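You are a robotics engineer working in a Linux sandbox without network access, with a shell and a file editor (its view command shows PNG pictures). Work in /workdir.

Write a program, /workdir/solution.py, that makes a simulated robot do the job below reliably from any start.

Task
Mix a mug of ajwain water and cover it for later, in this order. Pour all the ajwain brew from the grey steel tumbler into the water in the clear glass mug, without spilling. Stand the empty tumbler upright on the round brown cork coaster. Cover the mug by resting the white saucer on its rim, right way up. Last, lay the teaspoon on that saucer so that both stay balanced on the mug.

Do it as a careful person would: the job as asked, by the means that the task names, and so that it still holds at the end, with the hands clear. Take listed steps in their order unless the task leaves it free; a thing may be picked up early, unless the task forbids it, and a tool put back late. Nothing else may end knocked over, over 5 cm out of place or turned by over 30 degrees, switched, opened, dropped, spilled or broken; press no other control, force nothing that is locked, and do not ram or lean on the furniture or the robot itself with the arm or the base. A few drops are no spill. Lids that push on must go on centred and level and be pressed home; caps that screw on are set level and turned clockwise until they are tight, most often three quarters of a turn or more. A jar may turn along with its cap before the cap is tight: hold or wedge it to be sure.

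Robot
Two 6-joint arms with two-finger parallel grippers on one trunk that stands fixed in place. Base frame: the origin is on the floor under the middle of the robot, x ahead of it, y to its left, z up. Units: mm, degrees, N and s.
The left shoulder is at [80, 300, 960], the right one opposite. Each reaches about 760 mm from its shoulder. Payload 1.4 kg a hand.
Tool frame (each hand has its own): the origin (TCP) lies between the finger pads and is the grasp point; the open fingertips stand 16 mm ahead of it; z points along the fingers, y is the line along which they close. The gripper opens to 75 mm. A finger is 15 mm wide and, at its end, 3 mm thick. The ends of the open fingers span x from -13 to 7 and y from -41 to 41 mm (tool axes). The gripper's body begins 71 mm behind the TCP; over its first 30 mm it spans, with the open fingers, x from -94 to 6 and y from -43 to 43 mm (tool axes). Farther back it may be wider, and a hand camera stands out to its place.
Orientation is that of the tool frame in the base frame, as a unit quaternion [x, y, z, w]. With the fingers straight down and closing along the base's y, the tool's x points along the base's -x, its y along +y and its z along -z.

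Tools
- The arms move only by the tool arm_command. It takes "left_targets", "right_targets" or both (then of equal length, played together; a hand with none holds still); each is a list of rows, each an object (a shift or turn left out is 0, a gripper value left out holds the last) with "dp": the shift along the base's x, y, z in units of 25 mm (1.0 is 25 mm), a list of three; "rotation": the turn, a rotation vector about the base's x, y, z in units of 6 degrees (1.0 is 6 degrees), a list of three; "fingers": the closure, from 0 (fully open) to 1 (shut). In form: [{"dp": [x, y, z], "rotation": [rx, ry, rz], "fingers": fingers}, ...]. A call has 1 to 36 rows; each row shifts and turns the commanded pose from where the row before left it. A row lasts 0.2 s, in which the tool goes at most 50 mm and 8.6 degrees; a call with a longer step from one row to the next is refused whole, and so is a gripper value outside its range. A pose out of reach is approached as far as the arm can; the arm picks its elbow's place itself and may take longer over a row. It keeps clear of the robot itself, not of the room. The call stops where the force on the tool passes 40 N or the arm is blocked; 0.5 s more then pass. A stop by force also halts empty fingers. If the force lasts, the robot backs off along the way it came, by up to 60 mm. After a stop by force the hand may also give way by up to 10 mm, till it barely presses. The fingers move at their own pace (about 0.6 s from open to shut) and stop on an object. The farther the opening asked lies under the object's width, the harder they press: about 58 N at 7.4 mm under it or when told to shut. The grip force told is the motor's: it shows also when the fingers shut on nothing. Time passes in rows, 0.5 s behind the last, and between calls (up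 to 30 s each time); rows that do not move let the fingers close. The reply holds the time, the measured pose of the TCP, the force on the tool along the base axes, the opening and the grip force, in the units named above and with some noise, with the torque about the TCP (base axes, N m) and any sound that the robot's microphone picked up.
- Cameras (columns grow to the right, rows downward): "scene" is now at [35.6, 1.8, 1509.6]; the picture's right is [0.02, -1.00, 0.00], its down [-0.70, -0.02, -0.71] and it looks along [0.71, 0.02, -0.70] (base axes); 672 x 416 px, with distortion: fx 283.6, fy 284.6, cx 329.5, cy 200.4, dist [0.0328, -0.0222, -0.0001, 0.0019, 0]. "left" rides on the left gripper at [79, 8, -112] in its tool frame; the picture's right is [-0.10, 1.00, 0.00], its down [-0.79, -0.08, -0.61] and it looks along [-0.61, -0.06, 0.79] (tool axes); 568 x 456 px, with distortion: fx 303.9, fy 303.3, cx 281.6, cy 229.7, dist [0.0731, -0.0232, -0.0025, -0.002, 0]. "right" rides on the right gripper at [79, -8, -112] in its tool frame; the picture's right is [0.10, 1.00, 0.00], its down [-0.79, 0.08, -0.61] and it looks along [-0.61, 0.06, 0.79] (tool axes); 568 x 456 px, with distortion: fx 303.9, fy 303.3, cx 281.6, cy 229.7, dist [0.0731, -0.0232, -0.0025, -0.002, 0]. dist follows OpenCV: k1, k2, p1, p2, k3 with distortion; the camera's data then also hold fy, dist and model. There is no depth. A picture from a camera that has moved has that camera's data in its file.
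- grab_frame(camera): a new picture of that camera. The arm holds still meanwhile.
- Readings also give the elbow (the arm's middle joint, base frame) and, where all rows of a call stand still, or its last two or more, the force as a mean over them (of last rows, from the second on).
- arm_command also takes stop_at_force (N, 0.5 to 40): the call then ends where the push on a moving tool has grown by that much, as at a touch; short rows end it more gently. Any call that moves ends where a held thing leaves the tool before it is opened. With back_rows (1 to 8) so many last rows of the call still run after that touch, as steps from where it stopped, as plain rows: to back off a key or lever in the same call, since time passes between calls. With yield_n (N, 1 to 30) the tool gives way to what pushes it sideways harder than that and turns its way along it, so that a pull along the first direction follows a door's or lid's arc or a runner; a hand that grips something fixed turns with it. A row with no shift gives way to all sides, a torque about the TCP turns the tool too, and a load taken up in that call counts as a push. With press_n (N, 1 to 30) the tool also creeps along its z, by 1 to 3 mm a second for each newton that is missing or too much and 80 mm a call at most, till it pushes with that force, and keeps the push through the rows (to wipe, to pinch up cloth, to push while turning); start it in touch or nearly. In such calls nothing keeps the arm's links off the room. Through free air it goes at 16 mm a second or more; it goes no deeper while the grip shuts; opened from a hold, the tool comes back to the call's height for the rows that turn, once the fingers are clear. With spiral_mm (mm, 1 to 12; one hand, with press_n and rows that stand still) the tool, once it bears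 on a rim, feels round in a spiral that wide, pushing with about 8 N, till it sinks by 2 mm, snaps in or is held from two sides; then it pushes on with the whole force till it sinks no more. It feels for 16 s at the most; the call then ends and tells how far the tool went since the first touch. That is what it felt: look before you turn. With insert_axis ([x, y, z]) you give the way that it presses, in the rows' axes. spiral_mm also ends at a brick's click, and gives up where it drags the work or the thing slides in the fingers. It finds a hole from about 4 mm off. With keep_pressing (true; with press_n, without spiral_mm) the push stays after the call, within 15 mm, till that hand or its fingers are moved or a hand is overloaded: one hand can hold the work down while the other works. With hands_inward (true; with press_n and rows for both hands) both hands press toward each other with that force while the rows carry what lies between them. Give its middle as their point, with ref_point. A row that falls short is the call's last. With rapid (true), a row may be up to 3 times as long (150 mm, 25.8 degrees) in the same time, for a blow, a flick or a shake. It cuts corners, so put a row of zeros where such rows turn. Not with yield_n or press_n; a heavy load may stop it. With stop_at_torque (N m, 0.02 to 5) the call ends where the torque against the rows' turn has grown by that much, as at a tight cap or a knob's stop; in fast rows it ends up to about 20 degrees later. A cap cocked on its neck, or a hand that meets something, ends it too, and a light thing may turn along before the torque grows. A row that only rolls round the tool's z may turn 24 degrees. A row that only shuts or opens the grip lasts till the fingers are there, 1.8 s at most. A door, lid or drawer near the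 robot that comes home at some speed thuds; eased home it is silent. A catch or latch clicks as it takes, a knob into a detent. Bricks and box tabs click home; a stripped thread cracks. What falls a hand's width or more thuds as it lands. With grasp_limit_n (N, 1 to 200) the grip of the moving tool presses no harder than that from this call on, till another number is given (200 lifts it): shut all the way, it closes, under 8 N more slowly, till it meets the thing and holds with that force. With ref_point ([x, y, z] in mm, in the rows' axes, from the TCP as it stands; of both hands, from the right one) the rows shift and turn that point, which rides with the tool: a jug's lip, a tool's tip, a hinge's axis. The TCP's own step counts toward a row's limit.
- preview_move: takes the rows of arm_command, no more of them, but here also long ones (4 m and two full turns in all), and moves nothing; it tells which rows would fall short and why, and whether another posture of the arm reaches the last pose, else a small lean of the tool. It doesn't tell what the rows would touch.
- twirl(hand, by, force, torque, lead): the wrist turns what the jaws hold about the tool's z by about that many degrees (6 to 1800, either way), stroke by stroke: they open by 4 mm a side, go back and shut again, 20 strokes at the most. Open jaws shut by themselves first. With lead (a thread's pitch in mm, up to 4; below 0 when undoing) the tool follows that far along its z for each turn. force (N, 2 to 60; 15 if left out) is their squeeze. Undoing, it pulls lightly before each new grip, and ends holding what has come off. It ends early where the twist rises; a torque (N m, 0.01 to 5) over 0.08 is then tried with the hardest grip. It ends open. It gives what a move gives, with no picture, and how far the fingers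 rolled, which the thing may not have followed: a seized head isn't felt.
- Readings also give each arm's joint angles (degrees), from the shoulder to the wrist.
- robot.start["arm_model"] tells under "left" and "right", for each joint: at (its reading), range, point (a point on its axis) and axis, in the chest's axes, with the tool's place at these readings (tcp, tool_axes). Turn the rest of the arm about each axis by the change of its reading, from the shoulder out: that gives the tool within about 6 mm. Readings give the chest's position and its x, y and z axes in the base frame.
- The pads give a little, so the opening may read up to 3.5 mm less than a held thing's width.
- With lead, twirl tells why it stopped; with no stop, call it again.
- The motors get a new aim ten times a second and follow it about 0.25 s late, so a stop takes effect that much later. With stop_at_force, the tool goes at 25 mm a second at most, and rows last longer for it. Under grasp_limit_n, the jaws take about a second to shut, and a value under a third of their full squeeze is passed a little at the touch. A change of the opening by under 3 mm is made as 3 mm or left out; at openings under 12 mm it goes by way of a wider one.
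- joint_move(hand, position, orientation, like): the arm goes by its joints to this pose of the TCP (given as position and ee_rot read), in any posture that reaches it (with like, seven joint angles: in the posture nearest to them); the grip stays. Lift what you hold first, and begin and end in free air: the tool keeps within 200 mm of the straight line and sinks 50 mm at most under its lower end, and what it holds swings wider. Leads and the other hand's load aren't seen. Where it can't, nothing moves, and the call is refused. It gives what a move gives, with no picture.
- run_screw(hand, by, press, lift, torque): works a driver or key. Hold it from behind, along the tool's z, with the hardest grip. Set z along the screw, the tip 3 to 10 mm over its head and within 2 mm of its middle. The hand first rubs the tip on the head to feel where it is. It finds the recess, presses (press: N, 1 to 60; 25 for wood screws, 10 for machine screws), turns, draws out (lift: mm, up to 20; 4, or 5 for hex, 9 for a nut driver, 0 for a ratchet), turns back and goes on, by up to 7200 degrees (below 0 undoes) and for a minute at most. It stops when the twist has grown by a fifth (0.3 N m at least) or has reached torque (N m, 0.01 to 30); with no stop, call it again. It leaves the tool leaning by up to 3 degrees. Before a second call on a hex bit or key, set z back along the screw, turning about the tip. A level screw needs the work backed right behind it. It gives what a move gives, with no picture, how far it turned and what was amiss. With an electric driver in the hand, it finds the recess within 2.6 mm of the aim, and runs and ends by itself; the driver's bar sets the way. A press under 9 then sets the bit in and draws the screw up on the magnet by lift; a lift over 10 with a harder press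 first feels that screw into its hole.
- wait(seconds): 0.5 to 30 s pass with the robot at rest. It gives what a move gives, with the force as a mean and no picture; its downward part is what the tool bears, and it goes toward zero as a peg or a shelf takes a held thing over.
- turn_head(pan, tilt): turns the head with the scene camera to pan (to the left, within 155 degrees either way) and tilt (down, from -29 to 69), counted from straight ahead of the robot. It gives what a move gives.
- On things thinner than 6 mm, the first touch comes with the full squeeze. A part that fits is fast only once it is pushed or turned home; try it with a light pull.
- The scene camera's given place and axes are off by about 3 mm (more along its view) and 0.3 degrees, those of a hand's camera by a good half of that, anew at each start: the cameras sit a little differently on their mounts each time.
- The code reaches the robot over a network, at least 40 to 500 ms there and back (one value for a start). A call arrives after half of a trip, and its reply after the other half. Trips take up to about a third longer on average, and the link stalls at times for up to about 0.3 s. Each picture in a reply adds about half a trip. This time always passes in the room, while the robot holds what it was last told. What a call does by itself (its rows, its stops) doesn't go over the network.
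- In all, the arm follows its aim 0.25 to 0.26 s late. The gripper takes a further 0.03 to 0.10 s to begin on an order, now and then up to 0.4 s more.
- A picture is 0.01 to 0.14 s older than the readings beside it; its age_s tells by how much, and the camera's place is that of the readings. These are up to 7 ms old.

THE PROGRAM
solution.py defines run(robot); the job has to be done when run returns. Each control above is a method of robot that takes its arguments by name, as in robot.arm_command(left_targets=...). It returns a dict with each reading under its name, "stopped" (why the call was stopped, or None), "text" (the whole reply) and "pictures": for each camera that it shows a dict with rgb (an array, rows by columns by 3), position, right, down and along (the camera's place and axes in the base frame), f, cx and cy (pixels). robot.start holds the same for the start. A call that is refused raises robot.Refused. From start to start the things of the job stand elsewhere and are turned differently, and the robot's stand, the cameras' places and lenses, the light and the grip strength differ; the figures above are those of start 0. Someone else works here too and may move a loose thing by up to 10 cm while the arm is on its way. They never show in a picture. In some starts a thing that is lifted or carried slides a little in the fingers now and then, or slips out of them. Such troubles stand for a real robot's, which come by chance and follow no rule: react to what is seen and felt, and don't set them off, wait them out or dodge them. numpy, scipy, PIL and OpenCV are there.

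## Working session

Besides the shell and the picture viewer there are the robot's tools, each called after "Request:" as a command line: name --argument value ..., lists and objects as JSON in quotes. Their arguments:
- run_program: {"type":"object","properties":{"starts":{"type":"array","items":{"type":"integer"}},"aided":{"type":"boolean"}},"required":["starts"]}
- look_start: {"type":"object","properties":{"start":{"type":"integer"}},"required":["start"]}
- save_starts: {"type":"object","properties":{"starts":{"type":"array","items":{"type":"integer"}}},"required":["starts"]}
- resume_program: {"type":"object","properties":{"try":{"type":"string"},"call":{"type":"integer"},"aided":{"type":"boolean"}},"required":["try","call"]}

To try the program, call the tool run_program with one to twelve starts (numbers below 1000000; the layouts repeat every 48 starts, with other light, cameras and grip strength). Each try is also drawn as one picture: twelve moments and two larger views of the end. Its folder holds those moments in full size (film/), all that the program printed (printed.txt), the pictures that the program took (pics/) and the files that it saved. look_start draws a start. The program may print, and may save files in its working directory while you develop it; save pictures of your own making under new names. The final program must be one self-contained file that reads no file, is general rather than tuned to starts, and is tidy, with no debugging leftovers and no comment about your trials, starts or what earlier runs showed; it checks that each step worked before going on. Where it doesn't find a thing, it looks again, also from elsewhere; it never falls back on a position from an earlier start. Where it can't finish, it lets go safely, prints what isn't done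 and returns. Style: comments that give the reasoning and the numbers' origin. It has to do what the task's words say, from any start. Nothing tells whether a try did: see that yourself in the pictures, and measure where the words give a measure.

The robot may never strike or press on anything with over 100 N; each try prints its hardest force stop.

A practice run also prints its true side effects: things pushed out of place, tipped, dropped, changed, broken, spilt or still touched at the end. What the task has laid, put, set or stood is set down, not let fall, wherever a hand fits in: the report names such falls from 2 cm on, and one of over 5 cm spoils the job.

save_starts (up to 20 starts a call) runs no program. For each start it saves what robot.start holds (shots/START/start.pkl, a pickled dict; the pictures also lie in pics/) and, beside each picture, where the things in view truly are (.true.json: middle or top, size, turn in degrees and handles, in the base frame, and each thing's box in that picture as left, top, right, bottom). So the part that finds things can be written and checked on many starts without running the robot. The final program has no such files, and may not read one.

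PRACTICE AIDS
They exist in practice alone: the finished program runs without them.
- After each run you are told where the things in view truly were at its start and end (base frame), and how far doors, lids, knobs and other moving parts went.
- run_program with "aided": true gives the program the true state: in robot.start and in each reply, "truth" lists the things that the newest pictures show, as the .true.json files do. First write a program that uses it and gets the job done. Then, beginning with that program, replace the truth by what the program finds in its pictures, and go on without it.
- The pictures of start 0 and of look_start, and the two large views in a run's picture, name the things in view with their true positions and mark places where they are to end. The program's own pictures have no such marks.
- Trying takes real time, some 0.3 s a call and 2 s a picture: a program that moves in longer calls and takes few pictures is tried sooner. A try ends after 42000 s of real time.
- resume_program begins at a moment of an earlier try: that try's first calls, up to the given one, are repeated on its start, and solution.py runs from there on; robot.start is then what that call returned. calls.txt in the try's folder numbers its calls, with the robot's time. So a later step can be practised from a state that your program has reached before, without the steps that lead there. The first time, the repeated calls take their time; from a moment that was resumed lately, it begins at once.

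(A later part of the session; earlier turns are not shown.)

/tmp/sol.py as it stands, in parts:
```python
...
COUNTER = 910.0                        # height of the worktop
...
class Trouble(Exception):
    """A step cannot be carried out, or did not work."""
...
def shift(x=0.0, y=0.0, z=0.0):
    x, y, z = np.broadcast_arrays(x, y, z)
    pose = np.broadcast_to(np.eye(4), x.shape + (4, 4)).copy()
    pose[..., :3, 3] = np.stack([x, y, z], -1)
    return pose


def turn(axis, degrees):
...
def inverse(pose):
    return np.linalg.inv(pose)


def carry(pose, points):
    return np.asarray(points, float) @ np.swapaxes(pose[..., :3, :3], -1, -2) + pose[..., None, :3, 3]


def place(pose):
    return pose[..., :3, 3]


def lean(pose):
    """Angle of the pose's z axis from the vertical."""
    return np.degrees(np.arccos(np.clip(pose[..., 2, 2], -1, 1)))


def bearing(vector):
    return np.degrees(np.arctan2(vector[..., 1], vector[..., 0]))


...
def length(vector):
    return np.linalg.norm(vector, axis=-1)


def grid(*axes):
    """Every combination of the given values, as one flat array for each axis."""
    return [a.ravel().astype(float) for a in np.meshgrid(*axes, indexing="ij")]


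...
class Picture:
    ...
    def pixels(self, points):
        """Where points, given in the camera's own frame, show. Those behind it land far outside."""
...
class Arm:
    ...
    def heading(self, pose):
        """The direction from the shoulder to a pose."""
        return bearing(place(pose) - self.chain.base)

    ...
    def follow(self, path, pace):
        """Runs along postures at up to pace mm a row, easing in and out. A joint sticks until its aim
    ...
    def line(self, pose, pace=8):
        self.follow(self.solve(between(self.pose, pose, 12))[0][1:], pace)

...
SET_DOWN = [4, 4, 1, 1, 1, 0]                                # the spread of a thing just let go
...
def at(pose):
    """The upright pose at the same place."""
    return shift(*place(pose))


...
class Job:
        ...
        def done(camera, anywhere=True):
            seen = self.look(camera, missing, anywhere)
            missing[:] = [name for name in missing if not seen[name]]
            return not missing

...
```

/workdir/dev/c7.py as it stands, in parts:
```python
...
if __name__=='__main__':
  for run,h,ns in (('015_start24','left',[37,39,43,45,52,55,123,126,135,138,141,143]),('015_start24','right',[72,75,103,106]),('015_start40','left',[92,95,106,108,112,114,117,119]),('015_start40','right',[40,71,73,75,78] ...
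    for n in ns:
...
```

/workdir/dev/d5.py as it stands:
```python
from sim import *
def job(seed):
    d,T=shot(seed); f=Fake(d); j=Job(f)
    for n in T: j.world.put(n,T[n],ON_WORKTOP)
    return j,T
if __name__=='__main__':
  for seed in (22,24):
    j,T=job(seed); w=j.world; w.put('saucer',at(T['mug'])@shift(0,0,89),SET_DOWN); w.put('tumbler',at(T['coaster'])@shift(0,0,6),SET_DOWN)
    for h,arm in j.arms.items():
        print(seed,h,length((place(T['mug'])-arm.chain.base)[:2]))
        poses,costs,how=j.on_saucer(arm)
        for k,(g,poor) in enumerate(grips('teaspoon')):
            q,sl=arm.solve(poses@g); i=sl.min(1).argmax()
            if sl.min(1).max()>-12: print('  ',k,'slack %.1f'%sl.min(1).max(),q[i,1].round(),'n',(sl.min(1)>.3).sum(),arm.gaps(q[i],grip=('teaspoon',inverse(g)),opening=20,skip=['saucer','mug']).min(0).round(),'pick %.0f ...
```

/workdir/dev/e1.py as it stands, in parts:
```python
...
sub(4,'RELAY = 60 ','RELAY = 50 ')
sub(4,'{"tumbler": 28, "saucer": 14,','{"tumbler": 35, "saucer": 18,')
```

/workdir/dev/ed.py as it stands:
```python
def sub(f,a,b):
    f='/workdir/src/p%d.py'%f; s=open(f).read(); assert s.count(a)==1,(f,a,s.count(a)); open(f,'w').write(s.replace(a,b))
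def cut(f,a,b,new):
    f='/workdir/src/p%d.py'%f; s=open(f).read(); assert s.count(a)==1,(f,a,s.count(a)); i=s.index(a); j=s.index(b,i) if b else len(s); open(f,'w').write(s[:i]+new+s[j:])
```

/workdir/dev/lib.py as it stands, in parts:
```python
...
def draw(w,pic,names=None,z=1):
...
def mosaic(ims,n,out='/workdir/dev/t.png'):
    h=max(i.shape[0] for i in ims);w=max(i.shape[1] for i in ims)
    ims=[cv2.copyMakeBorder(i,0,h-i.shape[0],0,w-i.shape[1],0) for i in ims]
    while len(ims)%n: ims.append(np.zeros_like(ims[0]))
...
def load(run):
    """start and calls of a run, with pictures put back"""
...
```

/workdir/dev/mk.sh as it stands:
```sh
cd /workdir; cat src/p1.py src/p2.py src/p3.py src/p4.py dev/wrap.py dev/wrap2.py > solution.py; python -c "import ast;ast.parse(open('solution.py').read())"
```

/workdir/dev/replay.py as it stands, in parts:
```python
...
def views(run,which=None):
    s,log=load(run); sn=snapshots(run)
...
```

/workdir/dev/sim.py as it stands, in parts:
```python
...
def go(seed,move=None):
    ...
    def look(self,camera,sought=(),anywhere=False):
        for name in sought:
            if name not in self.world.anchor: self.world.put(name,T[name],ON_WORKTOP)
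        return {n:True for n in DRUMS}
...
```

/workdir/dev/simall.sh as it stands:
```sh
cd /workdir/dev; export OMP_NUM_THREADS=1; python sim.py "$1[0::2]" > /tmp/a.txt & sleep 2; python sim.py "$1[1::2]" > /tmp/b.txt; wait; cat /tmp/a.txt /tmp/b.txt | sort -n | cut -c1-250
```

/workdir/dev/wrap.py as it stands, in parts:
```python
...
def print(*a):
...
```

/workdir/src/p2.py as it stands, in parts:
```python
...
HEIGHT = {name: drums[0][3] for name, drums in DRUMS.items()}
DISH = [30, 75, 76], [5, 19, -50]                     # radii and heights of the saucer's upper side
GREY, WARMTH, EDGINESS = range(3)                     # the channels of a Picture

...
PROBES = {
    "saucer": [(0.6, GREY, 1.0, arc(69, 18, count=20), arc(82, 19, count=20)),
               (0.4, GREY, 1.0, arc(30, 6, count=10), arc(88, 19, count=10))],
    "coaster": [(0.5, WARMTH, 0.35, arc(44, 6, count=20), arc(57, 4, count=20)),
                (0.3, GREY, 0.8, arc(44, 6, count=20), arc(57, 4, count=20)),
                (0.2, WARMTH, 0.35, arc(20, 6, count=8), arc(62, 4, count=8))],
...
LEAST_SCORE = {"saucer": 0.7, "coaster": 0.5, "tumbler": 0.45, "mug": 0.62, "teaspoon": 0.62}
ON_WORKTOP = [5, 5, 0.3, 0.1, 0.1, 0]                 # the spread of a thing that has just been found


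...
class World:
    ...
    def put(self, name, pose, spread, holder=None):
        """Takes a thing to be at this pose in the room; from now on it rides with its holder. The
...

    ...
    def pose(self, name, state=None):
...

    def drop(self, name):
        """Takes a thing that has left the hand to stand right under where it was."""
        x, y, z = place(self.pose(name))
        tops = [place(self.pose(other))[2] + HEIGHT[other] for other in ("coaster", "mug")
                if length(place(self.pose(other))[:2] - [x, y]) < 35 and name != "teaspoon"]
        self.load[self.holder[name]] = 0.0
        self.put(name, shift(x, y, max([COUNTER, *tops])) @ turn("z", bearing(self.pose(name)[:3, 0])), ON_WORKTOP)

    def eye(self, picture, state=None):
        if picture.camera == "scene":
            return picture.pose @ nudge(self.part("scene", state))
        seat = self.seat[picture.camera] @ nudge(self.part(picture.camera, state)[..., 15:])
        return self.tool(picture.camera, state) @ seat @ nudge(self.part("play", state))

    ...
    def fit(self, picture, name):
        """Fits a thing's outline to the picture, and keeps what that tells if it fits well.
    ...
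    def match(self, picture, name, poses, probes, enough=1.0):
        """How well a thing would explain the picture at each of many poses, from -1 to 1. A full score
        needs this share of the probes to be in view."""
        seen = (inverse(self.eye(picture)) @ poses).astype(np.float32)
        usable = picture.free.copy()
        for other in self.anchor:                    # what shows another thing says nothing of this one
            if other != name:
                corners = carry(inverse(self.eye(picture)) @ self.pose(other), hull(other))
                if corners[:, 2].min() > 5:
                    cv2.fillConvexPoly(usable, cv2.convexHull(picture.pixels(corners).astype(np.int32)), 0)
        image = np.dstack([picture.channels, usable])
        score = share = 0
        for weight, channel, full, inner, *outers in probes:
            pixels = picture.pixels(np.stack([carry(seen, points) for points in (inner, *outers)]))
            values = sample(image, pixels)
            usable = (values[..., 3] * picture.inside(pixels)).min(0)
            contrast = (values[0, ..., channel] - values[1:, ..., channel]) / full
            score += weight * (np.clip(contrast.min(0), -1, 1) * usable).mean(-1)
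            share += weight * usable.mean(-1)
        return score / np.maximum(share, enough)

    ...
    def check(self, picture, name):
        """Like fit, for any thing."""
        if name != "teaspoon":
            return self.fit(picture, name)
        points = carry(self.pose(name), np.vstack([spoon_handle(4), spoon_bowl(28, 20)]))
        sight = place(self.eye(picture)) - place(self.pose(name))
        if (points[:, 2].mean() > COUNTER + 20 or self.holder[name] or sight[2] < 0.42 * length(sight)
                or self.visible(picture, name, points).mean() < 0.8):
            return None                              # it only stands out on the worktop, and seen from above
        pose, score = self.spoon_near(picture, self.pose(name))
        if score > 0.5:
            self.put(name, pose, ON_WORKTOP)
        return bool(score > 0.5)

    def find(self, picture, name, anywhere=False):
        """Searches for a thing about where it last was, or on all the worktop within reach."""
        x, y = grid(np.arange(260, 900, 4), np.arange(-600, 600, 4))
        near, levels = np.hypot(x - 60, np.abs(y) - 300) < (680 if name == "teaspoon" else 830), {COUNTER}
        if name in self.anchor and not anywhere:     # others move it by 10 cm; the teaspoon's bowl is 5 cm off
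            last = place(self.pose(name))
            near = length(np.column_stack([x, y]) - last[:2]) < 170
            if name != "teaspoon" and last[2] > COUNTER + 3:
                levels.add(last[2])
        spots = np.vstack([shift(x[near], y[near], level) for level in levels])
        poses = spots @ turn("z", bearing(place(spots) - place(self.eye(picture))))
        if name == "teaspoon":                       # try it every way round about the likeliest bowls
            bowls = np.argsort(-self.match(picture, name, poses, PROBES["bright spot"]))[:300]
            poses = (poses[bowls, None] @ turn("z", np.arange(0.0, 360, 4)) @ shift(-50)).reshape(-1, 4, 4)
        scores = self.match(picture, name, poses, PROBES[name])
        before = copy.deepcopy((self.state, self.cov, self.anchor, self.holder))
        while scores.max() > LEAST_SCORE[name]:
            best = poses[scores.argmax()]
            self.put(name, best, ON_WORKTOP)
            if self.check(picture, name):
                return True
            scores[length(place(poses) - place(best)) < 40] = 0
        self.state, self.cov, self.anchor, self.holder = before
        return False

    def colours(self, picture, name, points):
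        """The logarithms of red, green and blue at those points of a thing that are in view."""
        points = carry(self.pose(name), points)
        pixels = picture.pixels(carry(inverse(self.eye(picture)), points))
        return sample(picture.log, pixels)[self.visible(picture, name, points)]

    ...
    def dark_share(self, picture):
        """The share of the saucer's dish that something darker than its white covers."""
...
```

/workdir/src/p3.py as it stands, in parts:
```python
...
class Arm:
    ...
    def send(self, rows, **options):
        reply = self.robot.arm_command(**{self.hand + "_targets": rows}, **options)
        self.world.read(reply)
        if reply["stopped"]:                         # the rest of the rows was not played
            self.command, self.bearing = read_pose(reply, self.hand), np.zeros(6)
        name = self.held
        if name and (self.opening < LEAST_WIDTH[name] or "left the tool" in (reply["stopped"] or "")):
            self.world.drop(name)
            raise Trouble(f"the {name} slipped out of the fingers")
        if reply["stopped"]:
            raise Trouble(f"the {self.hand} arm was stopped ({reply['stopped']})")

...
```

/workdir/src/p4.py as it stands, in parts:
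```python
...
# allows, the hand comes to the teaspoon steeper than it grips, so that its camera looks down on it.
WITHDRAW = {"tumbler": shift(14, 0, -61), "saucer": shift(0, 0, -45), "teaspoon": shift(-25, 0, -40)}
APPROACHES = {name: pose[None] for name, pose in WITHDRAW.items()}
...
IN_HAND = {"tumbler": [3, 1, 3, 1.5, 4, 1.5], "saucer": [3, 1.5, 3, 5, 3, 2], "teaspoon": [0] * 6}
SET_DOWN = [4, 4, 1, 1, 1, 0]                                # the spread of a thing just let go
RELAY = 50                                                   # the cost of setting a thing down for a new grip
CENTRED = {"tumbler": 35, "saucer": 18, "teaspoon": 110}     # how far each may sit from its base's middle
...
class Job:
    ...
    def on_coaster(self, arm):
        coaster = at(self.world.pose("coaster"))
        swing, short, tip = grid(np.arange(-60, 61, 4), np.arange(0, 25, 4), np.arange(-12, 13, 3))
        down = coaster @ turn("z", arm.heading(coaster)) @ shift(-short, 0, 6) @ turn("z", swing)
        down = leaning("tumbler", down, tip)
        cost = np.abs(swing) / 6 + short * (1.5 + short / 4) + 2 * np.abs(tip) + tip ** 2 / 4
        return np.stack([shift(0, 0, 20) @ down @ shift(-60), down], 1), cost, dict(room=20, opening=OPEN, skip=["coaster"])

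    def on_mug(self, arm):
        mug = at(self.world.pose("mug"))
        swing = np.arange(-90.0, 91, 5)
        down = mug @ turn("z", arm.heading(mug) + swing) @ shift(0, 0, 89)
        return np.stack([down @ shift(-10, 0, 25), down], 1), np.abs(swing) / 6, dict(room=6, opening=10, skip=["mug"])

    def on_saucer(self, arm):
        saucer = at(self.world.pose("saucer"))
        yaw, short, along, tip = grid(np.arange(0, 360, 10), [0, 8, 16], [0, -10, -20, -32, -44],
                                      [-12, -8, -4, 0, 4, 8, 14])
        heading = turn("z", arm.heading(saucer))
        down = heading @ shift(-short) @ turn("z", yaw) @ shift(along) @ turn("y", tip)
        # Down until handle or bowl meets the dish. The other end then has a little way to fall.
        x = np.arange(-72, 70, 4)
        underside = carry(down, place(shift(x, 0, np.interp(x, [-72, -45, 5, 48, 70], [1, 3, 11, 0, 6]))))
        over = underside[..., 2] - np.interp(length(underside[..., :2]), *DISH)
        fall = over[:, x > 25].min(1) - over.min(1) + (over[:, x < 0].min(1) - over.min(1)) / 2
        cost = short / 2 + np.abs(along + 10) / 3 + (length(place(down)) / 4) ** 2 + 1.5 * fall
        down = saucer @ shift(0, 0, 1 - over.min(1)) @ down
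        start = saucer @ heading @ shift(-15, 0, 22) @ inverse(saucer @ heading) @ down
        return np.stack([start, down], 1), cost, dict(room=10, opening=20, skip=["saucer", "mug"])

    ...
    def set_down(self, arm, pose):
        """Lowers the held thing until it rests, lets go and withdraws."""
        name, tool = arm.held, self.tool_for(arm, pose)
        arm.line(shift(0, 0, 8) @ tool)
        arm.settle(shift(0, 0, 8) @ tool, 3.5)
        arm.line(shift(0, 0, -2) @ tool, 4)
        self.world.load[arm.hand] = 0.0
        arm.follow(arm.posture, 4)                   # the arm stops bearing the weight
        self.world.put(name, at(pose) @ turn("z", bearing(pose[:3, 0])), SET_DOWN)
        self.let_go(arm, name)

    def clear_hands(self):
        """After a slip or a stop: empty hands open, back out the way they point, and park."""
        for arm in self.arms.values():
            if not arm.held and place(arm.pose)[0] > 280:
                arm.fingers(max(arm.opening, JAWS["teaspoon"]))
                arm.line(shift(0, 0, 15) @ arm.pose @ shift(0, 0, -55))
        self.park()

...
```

```bash
cd /workdir/dev && cat > e2.py <<'E'
from ed import *
sub(2,"""        for other in self.anchor:                    # what shows another thing says nothing of this one
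            if other != name:
""","""        for other in set(self.anchor) - {name, "teaspoon"}:      # what shows another thing says nothing of this
            if place(self.pose(other))[2] + HEIGHT[other] > place(poses)[0, 2] + 10:   # unless this lies over it
""")
cut(2,"    def find(self, picture","    def colours(",'''    def find(self, picture, name, anywhere=False):
        """Searches for a thing about where it last was, or on all the worktop within reach."""
        x, y = grid(np.arange(260, 900, 4), np.arange(-600, 600, 4))
        near = np.hypot(x - 60, np.abs(y) - 300) < (680 if name == "teaspoon" else 830)
        if name in self.anchor and not anywhere:     # others move it by 10 cm; the teaspoon's bowl is 5 cm off
            last = place(self.pose(name))
            near = length(np.column_stack([x, y]) - last[:2]) < 170
            if (name != "teaspoon" and last[2] > COUNTER + 3
                    and self.find_among(picture, name, shift(x[near], y[near], last[2]))):
                return True
        return self.find_among(picture, name, shift(x[near], y[near], COUNTER))

    def find_among(self, picture, name, spots):
        """Scores a thing at these places, and takes the best one at which its outline fits as well."""
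        poses = spots @ turn("z", bearing(place(spots) - place(self.eye(picture))))
        if name == "teaspoon":                       # try it every way round about the likeliest bowls
            bowls = np.argsort(-self.match(picture, name, poses, PROBES["bright spot"]))[:300]
            poses = (poses[bowls, None] @ turn("z", np.arange(0.0, 360, 4)) @ shift(-50)).reshape(-1, 4, 4)
        scores = self.match(picture, name, poses, PROBES[name])
        before = copy.deepcopy((self.state, self.cov, self.anchor, self.holder))
        while scores.max() > LEAST_SCORE[name]:
            best = poses[scores.argmax()]
            self.put(name, best, ON_WORKTOP)
            if self.check(picture, name):
                return True
            scores[length(place(poses) - place(best)) < 40] = 0
        self.state, self.cov, self.anchor, self.holder = before
        return False

''')
sub(4,'"tumbler": shift(14, 0, -61)','"tumbler": shift(8, 0, -62)')
sub(4,"np.arange(0, 25, 4), np.arange(-12, 13, 3))","np.arange(0, 25, 3), np.arange(-12, 13, 2))")
sub(4,"""        arm.line(shift(0, 0, -2) @ tool, 4)
        self.world.load""","""        arm.line(shift(0, 0, -2) @ tool, 4)
        if name == "tumbler":
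            self.bottom_out(arm, tool)
        self.world.load""")
sub(4,'''    def clear_hands(self):''','''    def bottom_out(self, arm, tool):
        """Makes sure that the tumbler is down. Let go from higher up, it would hang in the open fingers
        by its lip. If it is not, the hand camera is likely on the worktop: the next try keeps that higher."""
        for _ in range(2):
            if place(arm.pose)[2] > place(tool)[2] + 4:
                arm.line(shift(0, 0, -2) @ tool, 4)
        if place(arm.pose)[2] > place(tool)[2] + 8:
            arm.headroom += 4
            arm.line(shift(0, 0, 25) @ tool)
            raise Trouble("the tumbler does not come down")

    def clear_hands(self):''')
E
PYTHONPATH=. python e2.py; python - <<'E'
from replay import *
for n,w,pic,r in views('015_start25',[171,173,177]):
    b=place(w.pose('saucer')); print(n,w.find(pic,'saucer'),place(w.pose('saucer'))-b, w.dark_share(pic))
E
sh simall.sh "[6,13,14,22,24,25,30,31,34,37,40,45,46,23,28,19]"
```

```text
171 False [0. 0. 0.] 0.23881673881673882
173 False [0. 0. 0.] 0.23953823953823955
177 True [11.95  3.83  0.  ] 0.22943722943722944
6 21s 207 56 tum:R1 11 35 [off 0 lean 4 sl 4 gap 41] 2 sau:R1 1 18 tea:R21 9 [off 0 lean 4 sl 19 gap 87] Done.
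13 14s 206 35 tum:R1 11 11 [off 0 lean 2 sl 9 gap 78] 2 sau:R0 1 49 tea:R21 27 [off 0 lean 14 sl 16 gap 100] Done.
14 32s 244 64 tum:R0 14 0r [off 253 lean 0 sl 46 gap 100] 15 tum:L0 15 [off 0 lean 4 sl 10 gap 85] 8 sau:R0 1 23 tea:R15 19 [off 0 lean 8 sl 9 gap 93] Done.
19 15s 215 46 tum:L1 36 0 [off 0 lean 0 sl 56 gap 100] 2 sau:R1 1 72 tea:R6 59 [off 10 lean 12 sl 11 gap 100] Done.
22 23s 251 90 tum:R2 55 1 [off 0 lean 0 sl 33 gap 69] 2 sau:R1 1 54r tea:L6 0r [off 255 lean 0 sl 45 gap 62] 99 tea:R0 61 [off 10 lean 12 sl 9 gap 100] Done.
23 31s 221 19 tum:L0 18 0 [off 0 lean 0 sl 59 gap 100] 2 sau:R0 1 86 tea:L21 27 [off 10 lean 14 sl 14 gap 100] Done.
24 37s 277 14r tum:L0 14r [off 317 lean 0 sl 47 gap 62] 138 tum:R2 53 15r [off 317 lean 0 sl 45 gap 62] 73 tum:L2 36 [off 3 lean 4 sl 3 gap 100] 2 sau:R1 1 112 tea:R0 60 [off 10 lean 12 sl 9 gap 100] Done.
25 27s 231 63 tum:R0 13 0r [off 331 lean 0 sl 46 gap 86] 225 tum:R3 190 [off 18 lean 12 sl 2 gap 43] 2 sau:R0 1 25 tea:R6 6 [off 0 lean 4 sl 55 gap 100] Done.
28 23s 220 15 tum:L0 13 1 [off 0 lean 0 sl 29 gap 100] 2 sau:L0 1 93 tea:L0 8 [off 10 lean 4 sl 25 gap 100] Done.
30 91s 226 63 tum:L0 13 11r [off 277 lean 0 sl 45 gap 67] 187 tum:L2 151 [off 6 lean 0 sl 3 gap 3] 2 sau:R0 1 34 tea:R21 27 [off 10 lean 14 sl 12 gap 54] Done.
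31 24s 234 67 tum:R0 13 0r [off 231 lean 0 sl 39 gap 62] 0 tum:L0 0 [off 0 lean 0 sl 47 gap 100] 3 sau:R1 1 12 tea:R15 9 [off 0 lean 4 sl 18 gap 100] Done.
34 33s 230 63 tum:L0 13 11r [off 307 lean 0 sl 47 gap 65] 167 tum:L2 131 [off 15 lean 4 sl 2 gap 36] 4 sau:R0 1 24 tea:L15 7 [off 0 lean 4 sl 37 gap 100] Done.
37 25s 208 29 tum:L0 13 14 [off 0 lean 2 sl 8 gap 48] 2 sau:R1 1 11 tea:R15 7 [off 0 lean 4 sl 31 gap 42] Done.
40 44s 245 63 tum:R0 13 11r [off 292 lean 0 sl 53 gap 78] 103 tum:L2 67 [off 3 lean 4 sl 6 gap 9] 2 sau:R0 1 59 tea:R21 8 [off 0 lean 4 sl 29 gap 67] Done.
45 18s 217 21 tum:L0 13 8 [off 0 lean 2 sl 12 gap 60] 2 sau:R0 1 16 tea:L21 6 [off 2 lean 4 sl 45 gap 100] Done.
46 24s 197 33 tum:R1 11 13 [off 0 lean 2 sl 11 gap 35] 2 sau:R0 1 9 tea:R13 7 [off 10 lean 4 sl 34 gap 87] Done.
```

```bash
cd /workdir/dev && cat > c9.py <<'E'
from replay import *
ims=[]
for run,ns in (('015_start25',[128,171]),('015_start22',[129,167]),('015_start34',None)):
  V=list(views(run,ns)) if ns else [v for v in views(run) if v[2].camera=='scene'][-2:]
  for n,w,pic,r in V:
    f=w.fit(pic,'saucer'); l=w.last
    if not f:
        last=place(w.pose('saucer')); x,y=grid(np.arange(-20,21,4),np.arange(-20,21,4)); sp=shift(last[0]+x,last[1]+y,last[2]); sc=w.match(pic,'saucer',sp@turn('z',bearing(place(sp)-place(w.eye(pic)))),PROBES['saucer']); print(sc.max(),x[sc.argmax()],y[sc.argmax()])
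        w.put('saucer',sp[sc.argmax()],ON_WORKTOP); print(w.fit(pic,'saucer'),w.last)
    print(run,n,f,l,w.dark_share(pic))
    c=pic.pixels(carry(inverse(w.eye(pic)),[place(w.pose('saucer'))]))[0].astype(int)
    im=draw(w,pic,['saucer'],z=5); ims.append(im[5*(c[1]-40):5*(c[1]+40),5*(c[0]-45):5*(c[0]+45)])
mosaic(ims,3)
E
python c9.py
```

```text
015_start25 128 True (np.float64(1.0), np.float64(0.13405922655988364)) 0.0
0.83809686 12.0 4.0
False (np.float64(0.625), np.float64(1.6690643212686307))
015_start25 171 False (np.float64(0.4583333333333333), np.float64(0.8257369541943991)) 0.23665223665223664
015_start22 129 True (np.float64(1.0), np.float64(0.6628417135752012)) 0.0
015_start22 167 True (np.float64(0.875), np.float64(2.241770558840345)) 0.17965367965367965
015_start34 164 True (np.float64(1.0), np.float64(0.49280445790651795)) 0.18326118326118326
015_start34 165 True (np.float64(1.0), np.float64(0.4051363022169245)) 0.18253968253968253
```

View /workdir/dev/t.png

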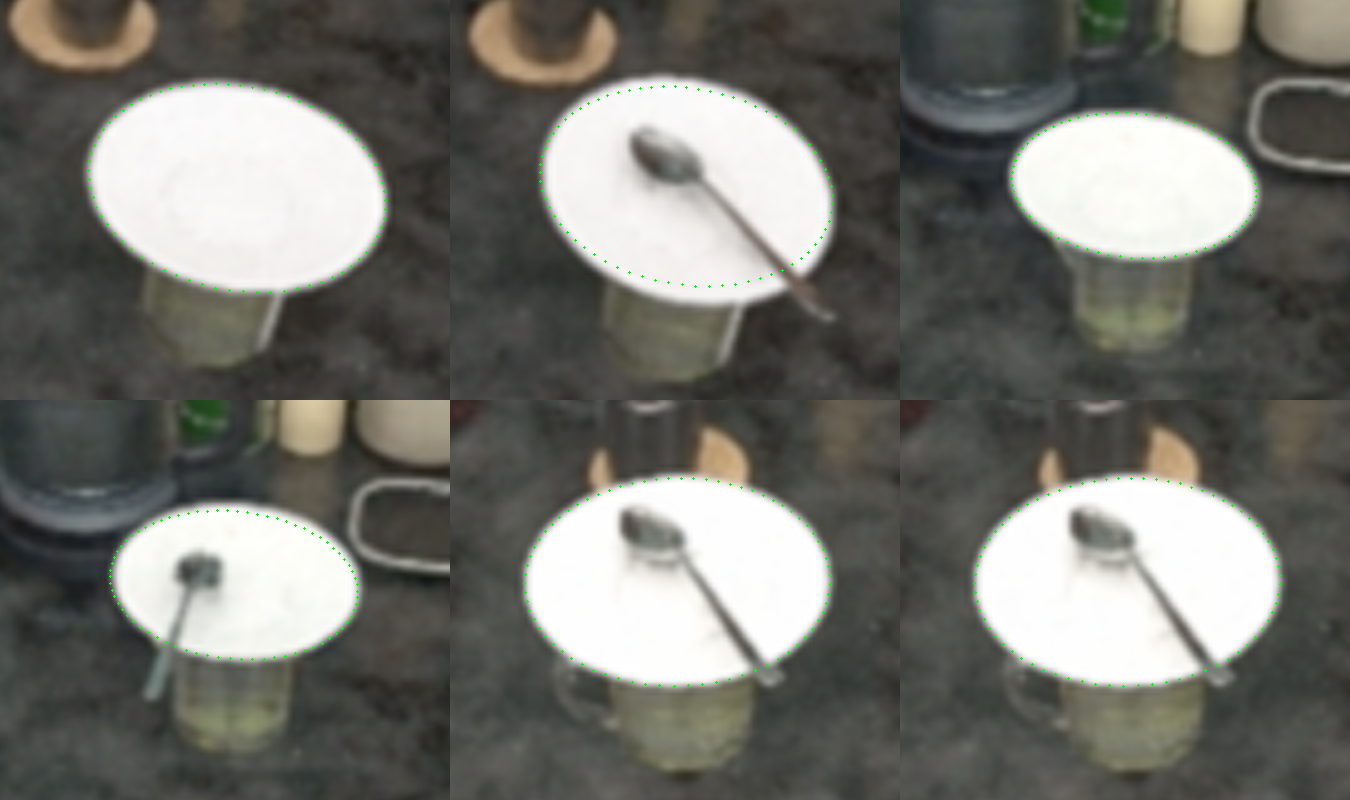

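```bash
cd /workdir/dev && cat > c10.py <<'E'
from lib import *
for run in sorted(glob.glob('/workdir/runs/0*')):
    if run[14:17]<sys.argv[1]: continue
    try: s,log=pickle.load(open(run+'/log.pkl','rb'))
    except Exception: continue
    last=None; T={}; o=[]
    for i,(k,kw,r) in enumerate(log):
        if isinstance(r,dict) and r.get('truth'):
            T.update({t['name']:t for t in r['truth']})
            if 'saucer' in T and 'rim of the glass mug' in T:
                c=np.array(T['saucer']['centre']); m=np.array(T['rim of the glass mug']['top']); d=(c-m).astype(int)
                if length(d[:2])<30 and d[2]<12:
                    cur=(d.tolist(),T['saucer']['tilt'])
                    if cur!=last: o.append('#%d %s t%s'%(i+1,*cur))
                    last=cur
    if o: print(run[14:],' | '.join(o))
print(T.get('saucer'))
E
python c10.py 009; cat /workdir/shots/0/pics/000_scene.true.json | head -c 1800
```

```text
011_start0 #93 [0, 4, 11] t6 | #95 [1, 2, 11] t6 | #98 [3, 1, 11] t4 | #100 [2, 1, 10] t3 | #102 [1, 1, 8] t1
013_start0 #103 [-1, 2, 9] t1 | #105 [0, 2, 9] t1 | #106 [0, 1, 8] t1 | #161 [1, 2, 9] t3 | #162 [2, 3, 8] t3
013_start2 #113 [0, 0, 9] t0 | #115 [-1, 0, 9] t1 | #116 [0, 0, 8] t0
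013_start3 #99 [0, 3, 11] t0 | #104 [0, 3, 11] t1 | #107 [1, 2, 9] t1 | #109 [1, 1, 9] t1 | #110 [1, 1, 8] t1
014_start1 #117 [-1, -1, 9] t0 | #120 [-1, 0, 8] t1 | #152 [-1, -1, 8] t1 | #158 [0, -1, 8] t1
014_start14 #121 [-2, 1, 9] t1 | #125 [1, 1, 9] t1 | #127 [1, 1, 8] t1
014_start22 #118 [0, 2, 9] t0 | #120 [0, 1, 9] t1 | #121 [0, 1, 8] t1 | #158 [2, 0, 8] t2
014_start3 #134 [2, 4, 10] t1 | #136 [2, 4, 10] t2 | #137 [2, 4, 8] t3 | #170 [2, 4, 8] t4
014_start33 #120 [-1, 2, 9] t0 | #122 [-1, 2, 9] t1 | #123 [0, 1, 8] t1 | #156 [2, 2, 8] t2 | #158 [3, 2, 8] t3 | #159 [3, 3, 8] t3
015_start22 #119 [0, 4, 10] t1 | #121 [1, 4, 9] t2 | #122 [1, 3, 8] t3 | #158 [4, 2, 8] t4 | #160 [5, 1, 8] t4
015_start25 #119 [1, 0, 8] t0 | #121 [1, 0, 8] t1 | #159 [1, 1, 8] t1 | #163 [10, 4, 9] t8 | #165 [10, 5, 9] t8 | #168 [10, 4, 9] t8
015_start34 #104 [-2, -2, 10] t1 | #108 [-2, 2, 9] t0 | #110 [-1, 1, 9] t1 | #111 [-1, 0, 8] t1 | #151 [0, 1, 8] t0 | #153 [0, 1, 8] t1
{'name': 'saucer', 'centre': [644.0, -145.0, 920.0], 'size': [150.0, 148.0, 20.0], 'yaw': -9.0, 'tilt': 0, 'foot_top_z': [910.0, 930.0]}
{"time_s": 0.0, "things": [{"name": "steel tumbler", "centre": [496.0, 105.0, 957.0], "size": [76.0, 74.0, 93.0], "yaw": -104.0, "tilt": 0, "foot_top_z": [910.0, 1003.0], "box": [273, 206, 305, 249]}, {"name": "glass mug", "centre": [638.0, -82.0, 955.0], "size": [108.0, 77.0, 90.0], "yaw": 169.0, "tilt": 0, "foot_top_z": [910.0, 1000.0], "handles": [[589.0, -72.0, 966.0]], "box": [348, 168, 377, 207]}, {"name": "coaster", "centre": [643.0, 210.0, 913.0], "size": [100.0, 100.0, 6.0], "yaw": -127.0, "tilt": 0, "foot_top_z": [910.0, 916.0], "box": [246, 188, 280, 212]}, {"name": "saucer", "centre": [598.0, -252.0, 920.0], "size": [150.0, 148.0, 20.0], "yaw": -147.0, "tilt": 0, "foot_top_z":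 [910.0, 930.0], "box": [395, 191, 450, 230]}, {"name": "rim of the glass mug", "top": [653.0, -85.0, 1000.0], "size": [78.0, 78.0], "yaw": -23.0}, {"name": "teaspoon", "centre": [401.0, -230.0, 918.0], "size": [149.0, 32.0, 15.0], "yaw": 153.0, "tilt": 0, "foot_top_z": [910.0, 925.0], "handles": [[420.0, -239.0, 917.0]], "box": [417, 251, 438, 300]}, {"name": "kitchen scale tare button", "centre": [628.0, 409.0, 929.0], "handles": [[628.0, 409.0, 931.0]], "moves": "slides", "axis": [0.0, 0.0, -1.0], "now": -0.0, "shut_open": [0.0, 2.0], "box": [190, 197, 197, 201]}]}
```

```bash
cd /workdir/runs && for r in 013_start0 013_start2 014_start1 014_start14 014_start22 014_start3 014_start33 015_start34; do echo $r $(grep "PICK teaspoon" $r/dev.txt | tail -1); grep "jaws0" $r/dev.txt | tail -1| cut -c6-150;  grep -A4 "SET teaspoon" $r/dev.txt | cut -c6-150 | grep -v settle; done
```

```text
013_start0 PICK teaspoon right 21
#151 jaws0   r  w 5.8 | est [ 407.2 -230.   917. ] 0 yaw 157 | true [ 401 -231  918] tilt 3 yaw 154.0
easpoon [ 667.4  -72.5 1013.8] lean 8 pitch 31
#160 line    r err [ -1.3  -0.4 -14.4  -0.7   1.9   0.3] w 5.8 | est [ 664.9  -73.3 1014. ] 6 yaw -159 | true [ 663  -78 1053] tilt 12 yaw -161.0
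#169 line    r err [ 7.2  1.4  1.6  0.4 -1.8  0. ] w 5.4 | est [ 674.   -71.4 1020.6] 10 yaw -159 | true [ 665  -79 1022] tilt 7 yaw -160.0
#172 jaws30  r  w 29.8 | est [ 667.4  -72.5 1020.8] 0 yaw -159 | true [ 667  -78 1022] tilt 7 yaw -160.0
013_start2 PICK teaspoon left 12
#141 jaws0   l  w 4.8 | est [ 375.9 -156.1  917. ] 0 yaw -55 | true [ 376 -146  918] tilt 0 yaw -56.0
easpoon [ 617.9   47.5 1013.5] lean 4 pitch 43
#151 line    l err [ 0.5  0.4  4.7 -0.2 -0.6  0.2] w 4.8 | est [ 619.    47.7 1033.3] 3 yaw -24 | true [ 615   54 1034] tilt 4 yaw -25.0
#160 line    l err [-1.7 -1.1  2.  -0.   0.1 -0.1] w 4.8 | est [ 616.7   46.2 1020.4] 4 yaw -24 | true [ 614   54 1021] tilt 4 yaw -25.0
#163 jaws30  l  w 29.8 | est [ 617.9   47.5 1020.5] 0 yaw -24 | true [ 614   54 1020] tilt 5 yaw -25.0
014_start1 PICK teaspoon left 21
#142 jaws0   l  w 5.0 | est [481.1 -86.  917. ] 0 yaw 126 | true [473 -78 918] tilt 4 yaw 125.0
easpoon [ 627.  -102.8 1025.9] lean 14 pitch 25
#151 line    l err [ 1.4 -0.4  5.4 -0.6 -0.6  0.2] w 5.0 | est [ 627.1 -102.2 1046.3] 15 yaw 145 | true [ 614  -97 1042] tilt 17 yaw 145.0
#159 line    l err [ 0.9 -1.2  2.8 -0.6 -0.7  0.3] w 5.0 | est [ 626.6 -103.  1033.8] 15 yaw 145 | true [ 614  -96 1030] tilt 7 yaw 145.0
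#162 jaws30  l  w 30.1 | est [ 627.  -102.8 1032.9] 0 yaw 145 | true [ 615  -97 1023] tilt 3 yaw 145.0
014_start14 PICK teaspoon right 15
#175 jaws0   r  w 5.1 | est [ 484.5 -317.7  917. ] 0 yaw -128 | true [ 487 -316  918] tilt 3 yaw -127.0
easpoon [ 689.8 -109.8 1018.9] lean 8 pitch 31
#184 line    r err [ 4.6  2.   6.7  0.5 -1.3 -0.1] w 5.1 | est [ 693.6 -108.1 1040.6] 9 yaw -163 | true [ 697 -111 1040] tilt 16 yaw -163.0
#192 line    r err [ 3.8  0.4  1.4 -0.  -0.7 -0.2] w 5.1 | est [ 692.7 -109.7 1025.3] 9 yaw -163 | true [ 696 -112 1025] tilt 9 yaw -164.0
#195 jaws30  r  w 30.1 | est [ 689.8 -109.8 1025.9] 0 yaw -163 | true [ 694 -112 1022] tilt 5 yaw -163.0
014_start22 PICK teaspoon left 0
#147 jaws0   l  w 7.5 | est [ 560.2 -118.   917. ] 0 yaw -75 | true [ 551 -112  918] tilt 10 yaw -77.0
easpoon [ 697.7  -31.1 1012.2] lean 8 pitch 31
#156 line    l err [-0.3  0.5  0.9  0.1 -0.2  0.2] w 7.3 | est [ 696.7  -30.  1028.2] 8 yaw -27 | true [ 686  -29 1029] tilt 14 yaw -29.0
#159 line    l err [ 1.5  0.1 -1.2 -0.  -0.   0.1] w 7.3 | est [ 698.4  -30.5 1016. ] 8 yaw -27 | true [ 688  -29 1016] tilt 15 yaw -29.0
#162 jaws30  l  w 30.2 | est [ 697.7  -31.1 1019.2] 0 yaw -27 | true [ 686  -29 1014] tilt 9 yaw -30.0
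014_start3 PICK teaspoon right 12
#159 jaws0   r  w 5.1 | est [ 389.6 -206.2  917. ] 0 yaw 4 | true [ 396 -204  918] tilt 0 yaw 5.0
easpoon [ 623.3    5.1 1014.7] lean 4 pitch 35
#168 line    r err [-0.9 -0.  -1.3 -0.   0.2  0.3] w 5.1 | est [ 621.9    4.9 1028.3] 4 yaw 29 | true [ 623    3 1029] tilt 3 yaw 29.0
#171 line    r err [ 1.2  0.3 -1.3 -0.2 -0.1 -0. ] w 5.1 | est [ 624.1    5.2 1018.4] 4 yaw 28 | true [ 625    4 1018] tilt 3 yaw 29.0
#174 jaws30  r  w 30.0 | est [ 623.3    5.1 1021.7] 0 yaw 28 | true [ 626    4 1015] tilt 5 yaw 29.0
014_start33 PICK teaspoon right 6
#145 jaws0   r  w 6.2 | est [ 439.8 -138.7  917. ] 0 yaw 84 | true [ 447 -145  918] tilt 0 yaw 84.0
easpoon [ 658.4   24.3 1012.9] lean 8 pitch 31
#154 line    r err [-1.4 -0.7 -0.5 -0.1  0.3 -0. ] w 6.2 | est [ 656.    23.1 1027.2] 8 yaw 28 | true [ 657   21 1029] tilt 7 yaw 28.0
#157 line    r err [-0.2 -0.5  0.  -0.   0.1 -0.1] w 6.2 | est [ 657.3   23.3 1017.8] 8 yaw 28 | true [ 658   22 1019] tilt 8 yaw 28.0
#160 jaws30  r  w 30.2 | est [ 658.4   24.3 1019.9] 0 yaw 28 | true [ 658   22 1014] tilt 3 yaw 28.0
015_start34 PICK teaspoon right 12
#137 jaws0   r  w 4.9 | est [ 418.6 -169.6  917. ] 0 yaw 107 | true [ 423 -179  918] tilt 13 yaw 105.0
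easpoon [ 561.6   26.6 1013.6] lean 4 pitch 43
#147 line    r err [ 3.5  1.1  4.3  0.5 -1.  -0.5] w 4.7 | est [ 565.7   28.  1033.1] 3 yaw 33 | true [ 564   23 1034] tilt 16 yaw 30.0
#152 line    r err [ 2.4  0.8  2.   0.3 -0.2 -0. ] w 4.7 | est [ 564.4   27.7 1020.7] 4 yaw 33 | true [ 563   23 1022] tilt 18 yaw 30.0
#155 jaws30  r  w 29.9 | est [ 561.6   26.6 1020.6] 0 yaw 33 | true [ 563   19 1021] tilt 13 yaw 30.0
```

```bash
cd /workdir/dev && cat > e3.py <<'E'
from ed import *
cut(2,"    def drop(self, name):","    def eye(",'''    def release(self, name):
        """Takes a thing that has left the hand to rest on whatever is right under it."""
        pose = self.pose(name)
        levels = [place(self.pose(base))[2] + height for base, (radius, height) in SEATS.items()
                  if base != name and length((place(self.pose(base)) - place(pose))[:2]) < radius]
        self.load[self.holder[name]] = 0.0
        self.stand(name, shift(*place(pose)[:2], max([COUNTER, *levels])) @ turn("z", bearing(pose[:3, 0])))

    def stand(self, name, pose):
        """Takes a thing to rest at about this pose. Only up on the mug can it be out of level."""
        self.put(name, pose, [5, 5, 1, 3, 3, 0] if place(pose)[2] > COUNTER + 20 else [5, 5, 0.3, 0.1, 0.1, 0])

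''')
sub(2,"            self.put(name, pose, ON_WORKTOP)\n","            self.stand(name, pose)\n")
sub(2,"            self.put(name, best, ON_WORKTOP)\n","            self.stand(name, best)\n")
sub(2,"ON_WORKTOP = [5, 5, 0.3, 0.1, 0.1, 0]                 # the spread of a thing that has just been found\n","")
sub(2,"GREY, WARMTH, EDGINESS = range(3) ",'''SEATS = {"coaster": (45, 6), "mug": (35, 89), "saucer": (75, 10)}     # radius and level of what each can bear
GREY, WARMTH, EDGINESS = range(3) ''')
sub(3,"self.world.drop(name)","self.world.release(name)")
sub(4,"""        self.world.load[arm.hand] = 0.0
        arm.follow(arm.posture, 4)                   # the arm stops bearing the weight
        self.world.put(name, at(pose) @ turn("z", bearing(pose[:3, 0])), SET_DOWN)
""","""        self.world.release(name)
        arm.follow(arm.posture, 4)                   # the arm stops bearing the weight
""")
sub(4,"SET_DOWN = [4, 4, 1, 1, 1, 0]                                # the spread of a thing just let go\n","")
sub(4,"""        down = saucer @ shift(0, 0, 1 - over.min(1)) @ down
""","""        down = saucer @ shift(0, 0, 4.5 - over.min(1)) @ down       # just short of it: a push would tip the saucer
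""")
sub(4,'opening=10, skip=["mug"])','opening=10, skip=["mug", "teaspoon"])')
sub(4,"""            swing = np.arange(-90.0, 91, 5)
            tools, cost = at(pose) @ turn("z", arm.heading(pose) + swing) @ grip, np.abs(swing) / 6
""","""            swing = np.arange(-90.0, 91, 5)
            tools, cost = pose @ turn("z", arm.heading(pose) - bearing(pose[:3, 0]) + swing) @ grip, np.abs(swing) / 6
""")
sub(4,'"saucer": 18,','"saucer": 8,')
E
PYTHONPATH=. python e3.py; sed -i 's/self.world.put(name,T\[name\],ON_WORKTOP)/self.world.stand(name,T[name])/' sim.py; sed -i 's/j.world.put(n,T\[n\],ON_WORKTOP)/j.world.stand(n,T[n])/' d5.py; cat > c11.py <<'E'
from replay import *
for run in ['014_start1','014_start14','014_start22','014_start3','014_start33','015_start22','015_start25','015_start34']:
    o=[]; k=0
    for n,w,pic,r in views(run):
        if pic.camera=='scene' and 'saucer' in w.anchor and not w.holder['saucer'] and place(w.pose('saucer'))[2]>980 and pic.free.mean()>.9 and k<6:
            T={t['name']:t for t in r['truth']}
            if 'saucer' not in T: continue
            k+=1
            w.stand('saucer',at(w.pose('mug'))@shift(0,0,89)); f=w.fit(pic,'saucer') or w.find(pic,'saucer'); w.fit(pic,'mug')
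            d=(place(w.pose('saucer')@shift(0,0,10))-place(w.pose('mug')))[:2]; t=np.array(T['saucer']['centre'][:2])-T['rim of the glass mug']['top'][:2]
            o.append('%s[%.1f %.1f]t%.1f/[%d %d]t%d'%('' if f else 'X',*d,lean(w.pose('saucer')),*t,T['saucer']['tilt']))
    print(run,' '.join(o[::2]))
E
python c11.py
```

```text
014_start1 
014_start14 
014_start22 
014_start3 [1.9 3.1]t3.7/[2 4]t3 [2.1 3.2]t3.8/[2 4]t4 [2.2 3.3]t3.8/[2 4]t4
014_start33 [-1.4 0.1]t0.9/[0 1]t1 [1.9 1.8]t3.2/[3 3]t3 [1.9 1.9]t3.3/[3 3]t3
015_start22 
015_start25 
015_start34 [-0.6 -0.4]t0.8/[-1 0]t1 [0.5 -0.3]t0.8/[0 1]t1 [0.5 -0.3]t0.8/[0 1]t1
```

```bash
cd /workdir/dev && sed -i 's/ and pic.free.mean()>.9//' c11.py && python c11.py; cat >> wrap2.py <<'E'
# ---- fault injection (dev only)
_FAULT=None
if _FAULT=='saucer':
    _sd0=Job.set_down
    def _sd1(self,arm,pose,done=[]):
        if arm.held=='saucer' and not done: done.append(1); pose=shift(8,6,0)@pose
        return _sd0(self,arm,pose)
    Job.set_down=_sd1
E
cd /workdir; sed -i "s/^_FAULT=None/_FAULT='saucer'/" dev/wrap2.py; sh dev/mk.sh; sed -i "s/^_FAULT='saucer'/_FAULT=None/" dev/wrap2.py; cd dev; python sim.py "[0]"
```

```text
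014_start1 [0.0 0.7]t1.6/[1 1]t1 [0.0 0.8]t1.5/[1 1]t1 [0.0 0.7]t1.5/[1 1]t1
014_start14 [0.0 0.7]t1.6/[1 1]t1 [0.0 0.8]t1.5/[1 1]t1 [0.0 0.7]t1.5/[1 1]t1
014_start22 [-1.5 1.4]t1.3/[0 1]t1 [0.0 1.2]t1.9/[0 1]t1 [-2.3 1.0]t0.6/[0 1]t1
014_start3 [1.9 3.1]t3.7/[2 4]t3 [1.8 3.2]t3.6/[2 4]t3 [3.1 3.4]t2.5/[2 4]t3
014_start33 [-1.4 0.1]t0.9/[0 1]t1 [-1.4 0.1]t0.8/[0 1]t1 [-0.8 0.3]t0.4/[0 1]t1
015_start22 [-0.2 3.2]t2.7/[1 3]t3 [1.0 3.0]t3.3/[1 3]t3 [-1.3 2.4]t1.8/[1 3]t3
015_start25 [1.0 1.3]t1.1/[1 0]t1 [1.1 1.4]t1.2/[1 0]t1 [1.2 1.0]t1.1/[1 0]t1
015_start34 [-0.6 -0.4]t0.8/[-1 0]t1 [-0.5 -0.5]t0.8/[-1 0]t1 [-0.7 -0.5]t0.8/[-1 0]t1
0 22s 202 29 tum:L1 19 0 [off 0 lean 0 sl 70 gap 100] 4 sau:R0 1 14 tea:R15 11 [off 0 lean 4 sl 9 gap 100] Done.
```

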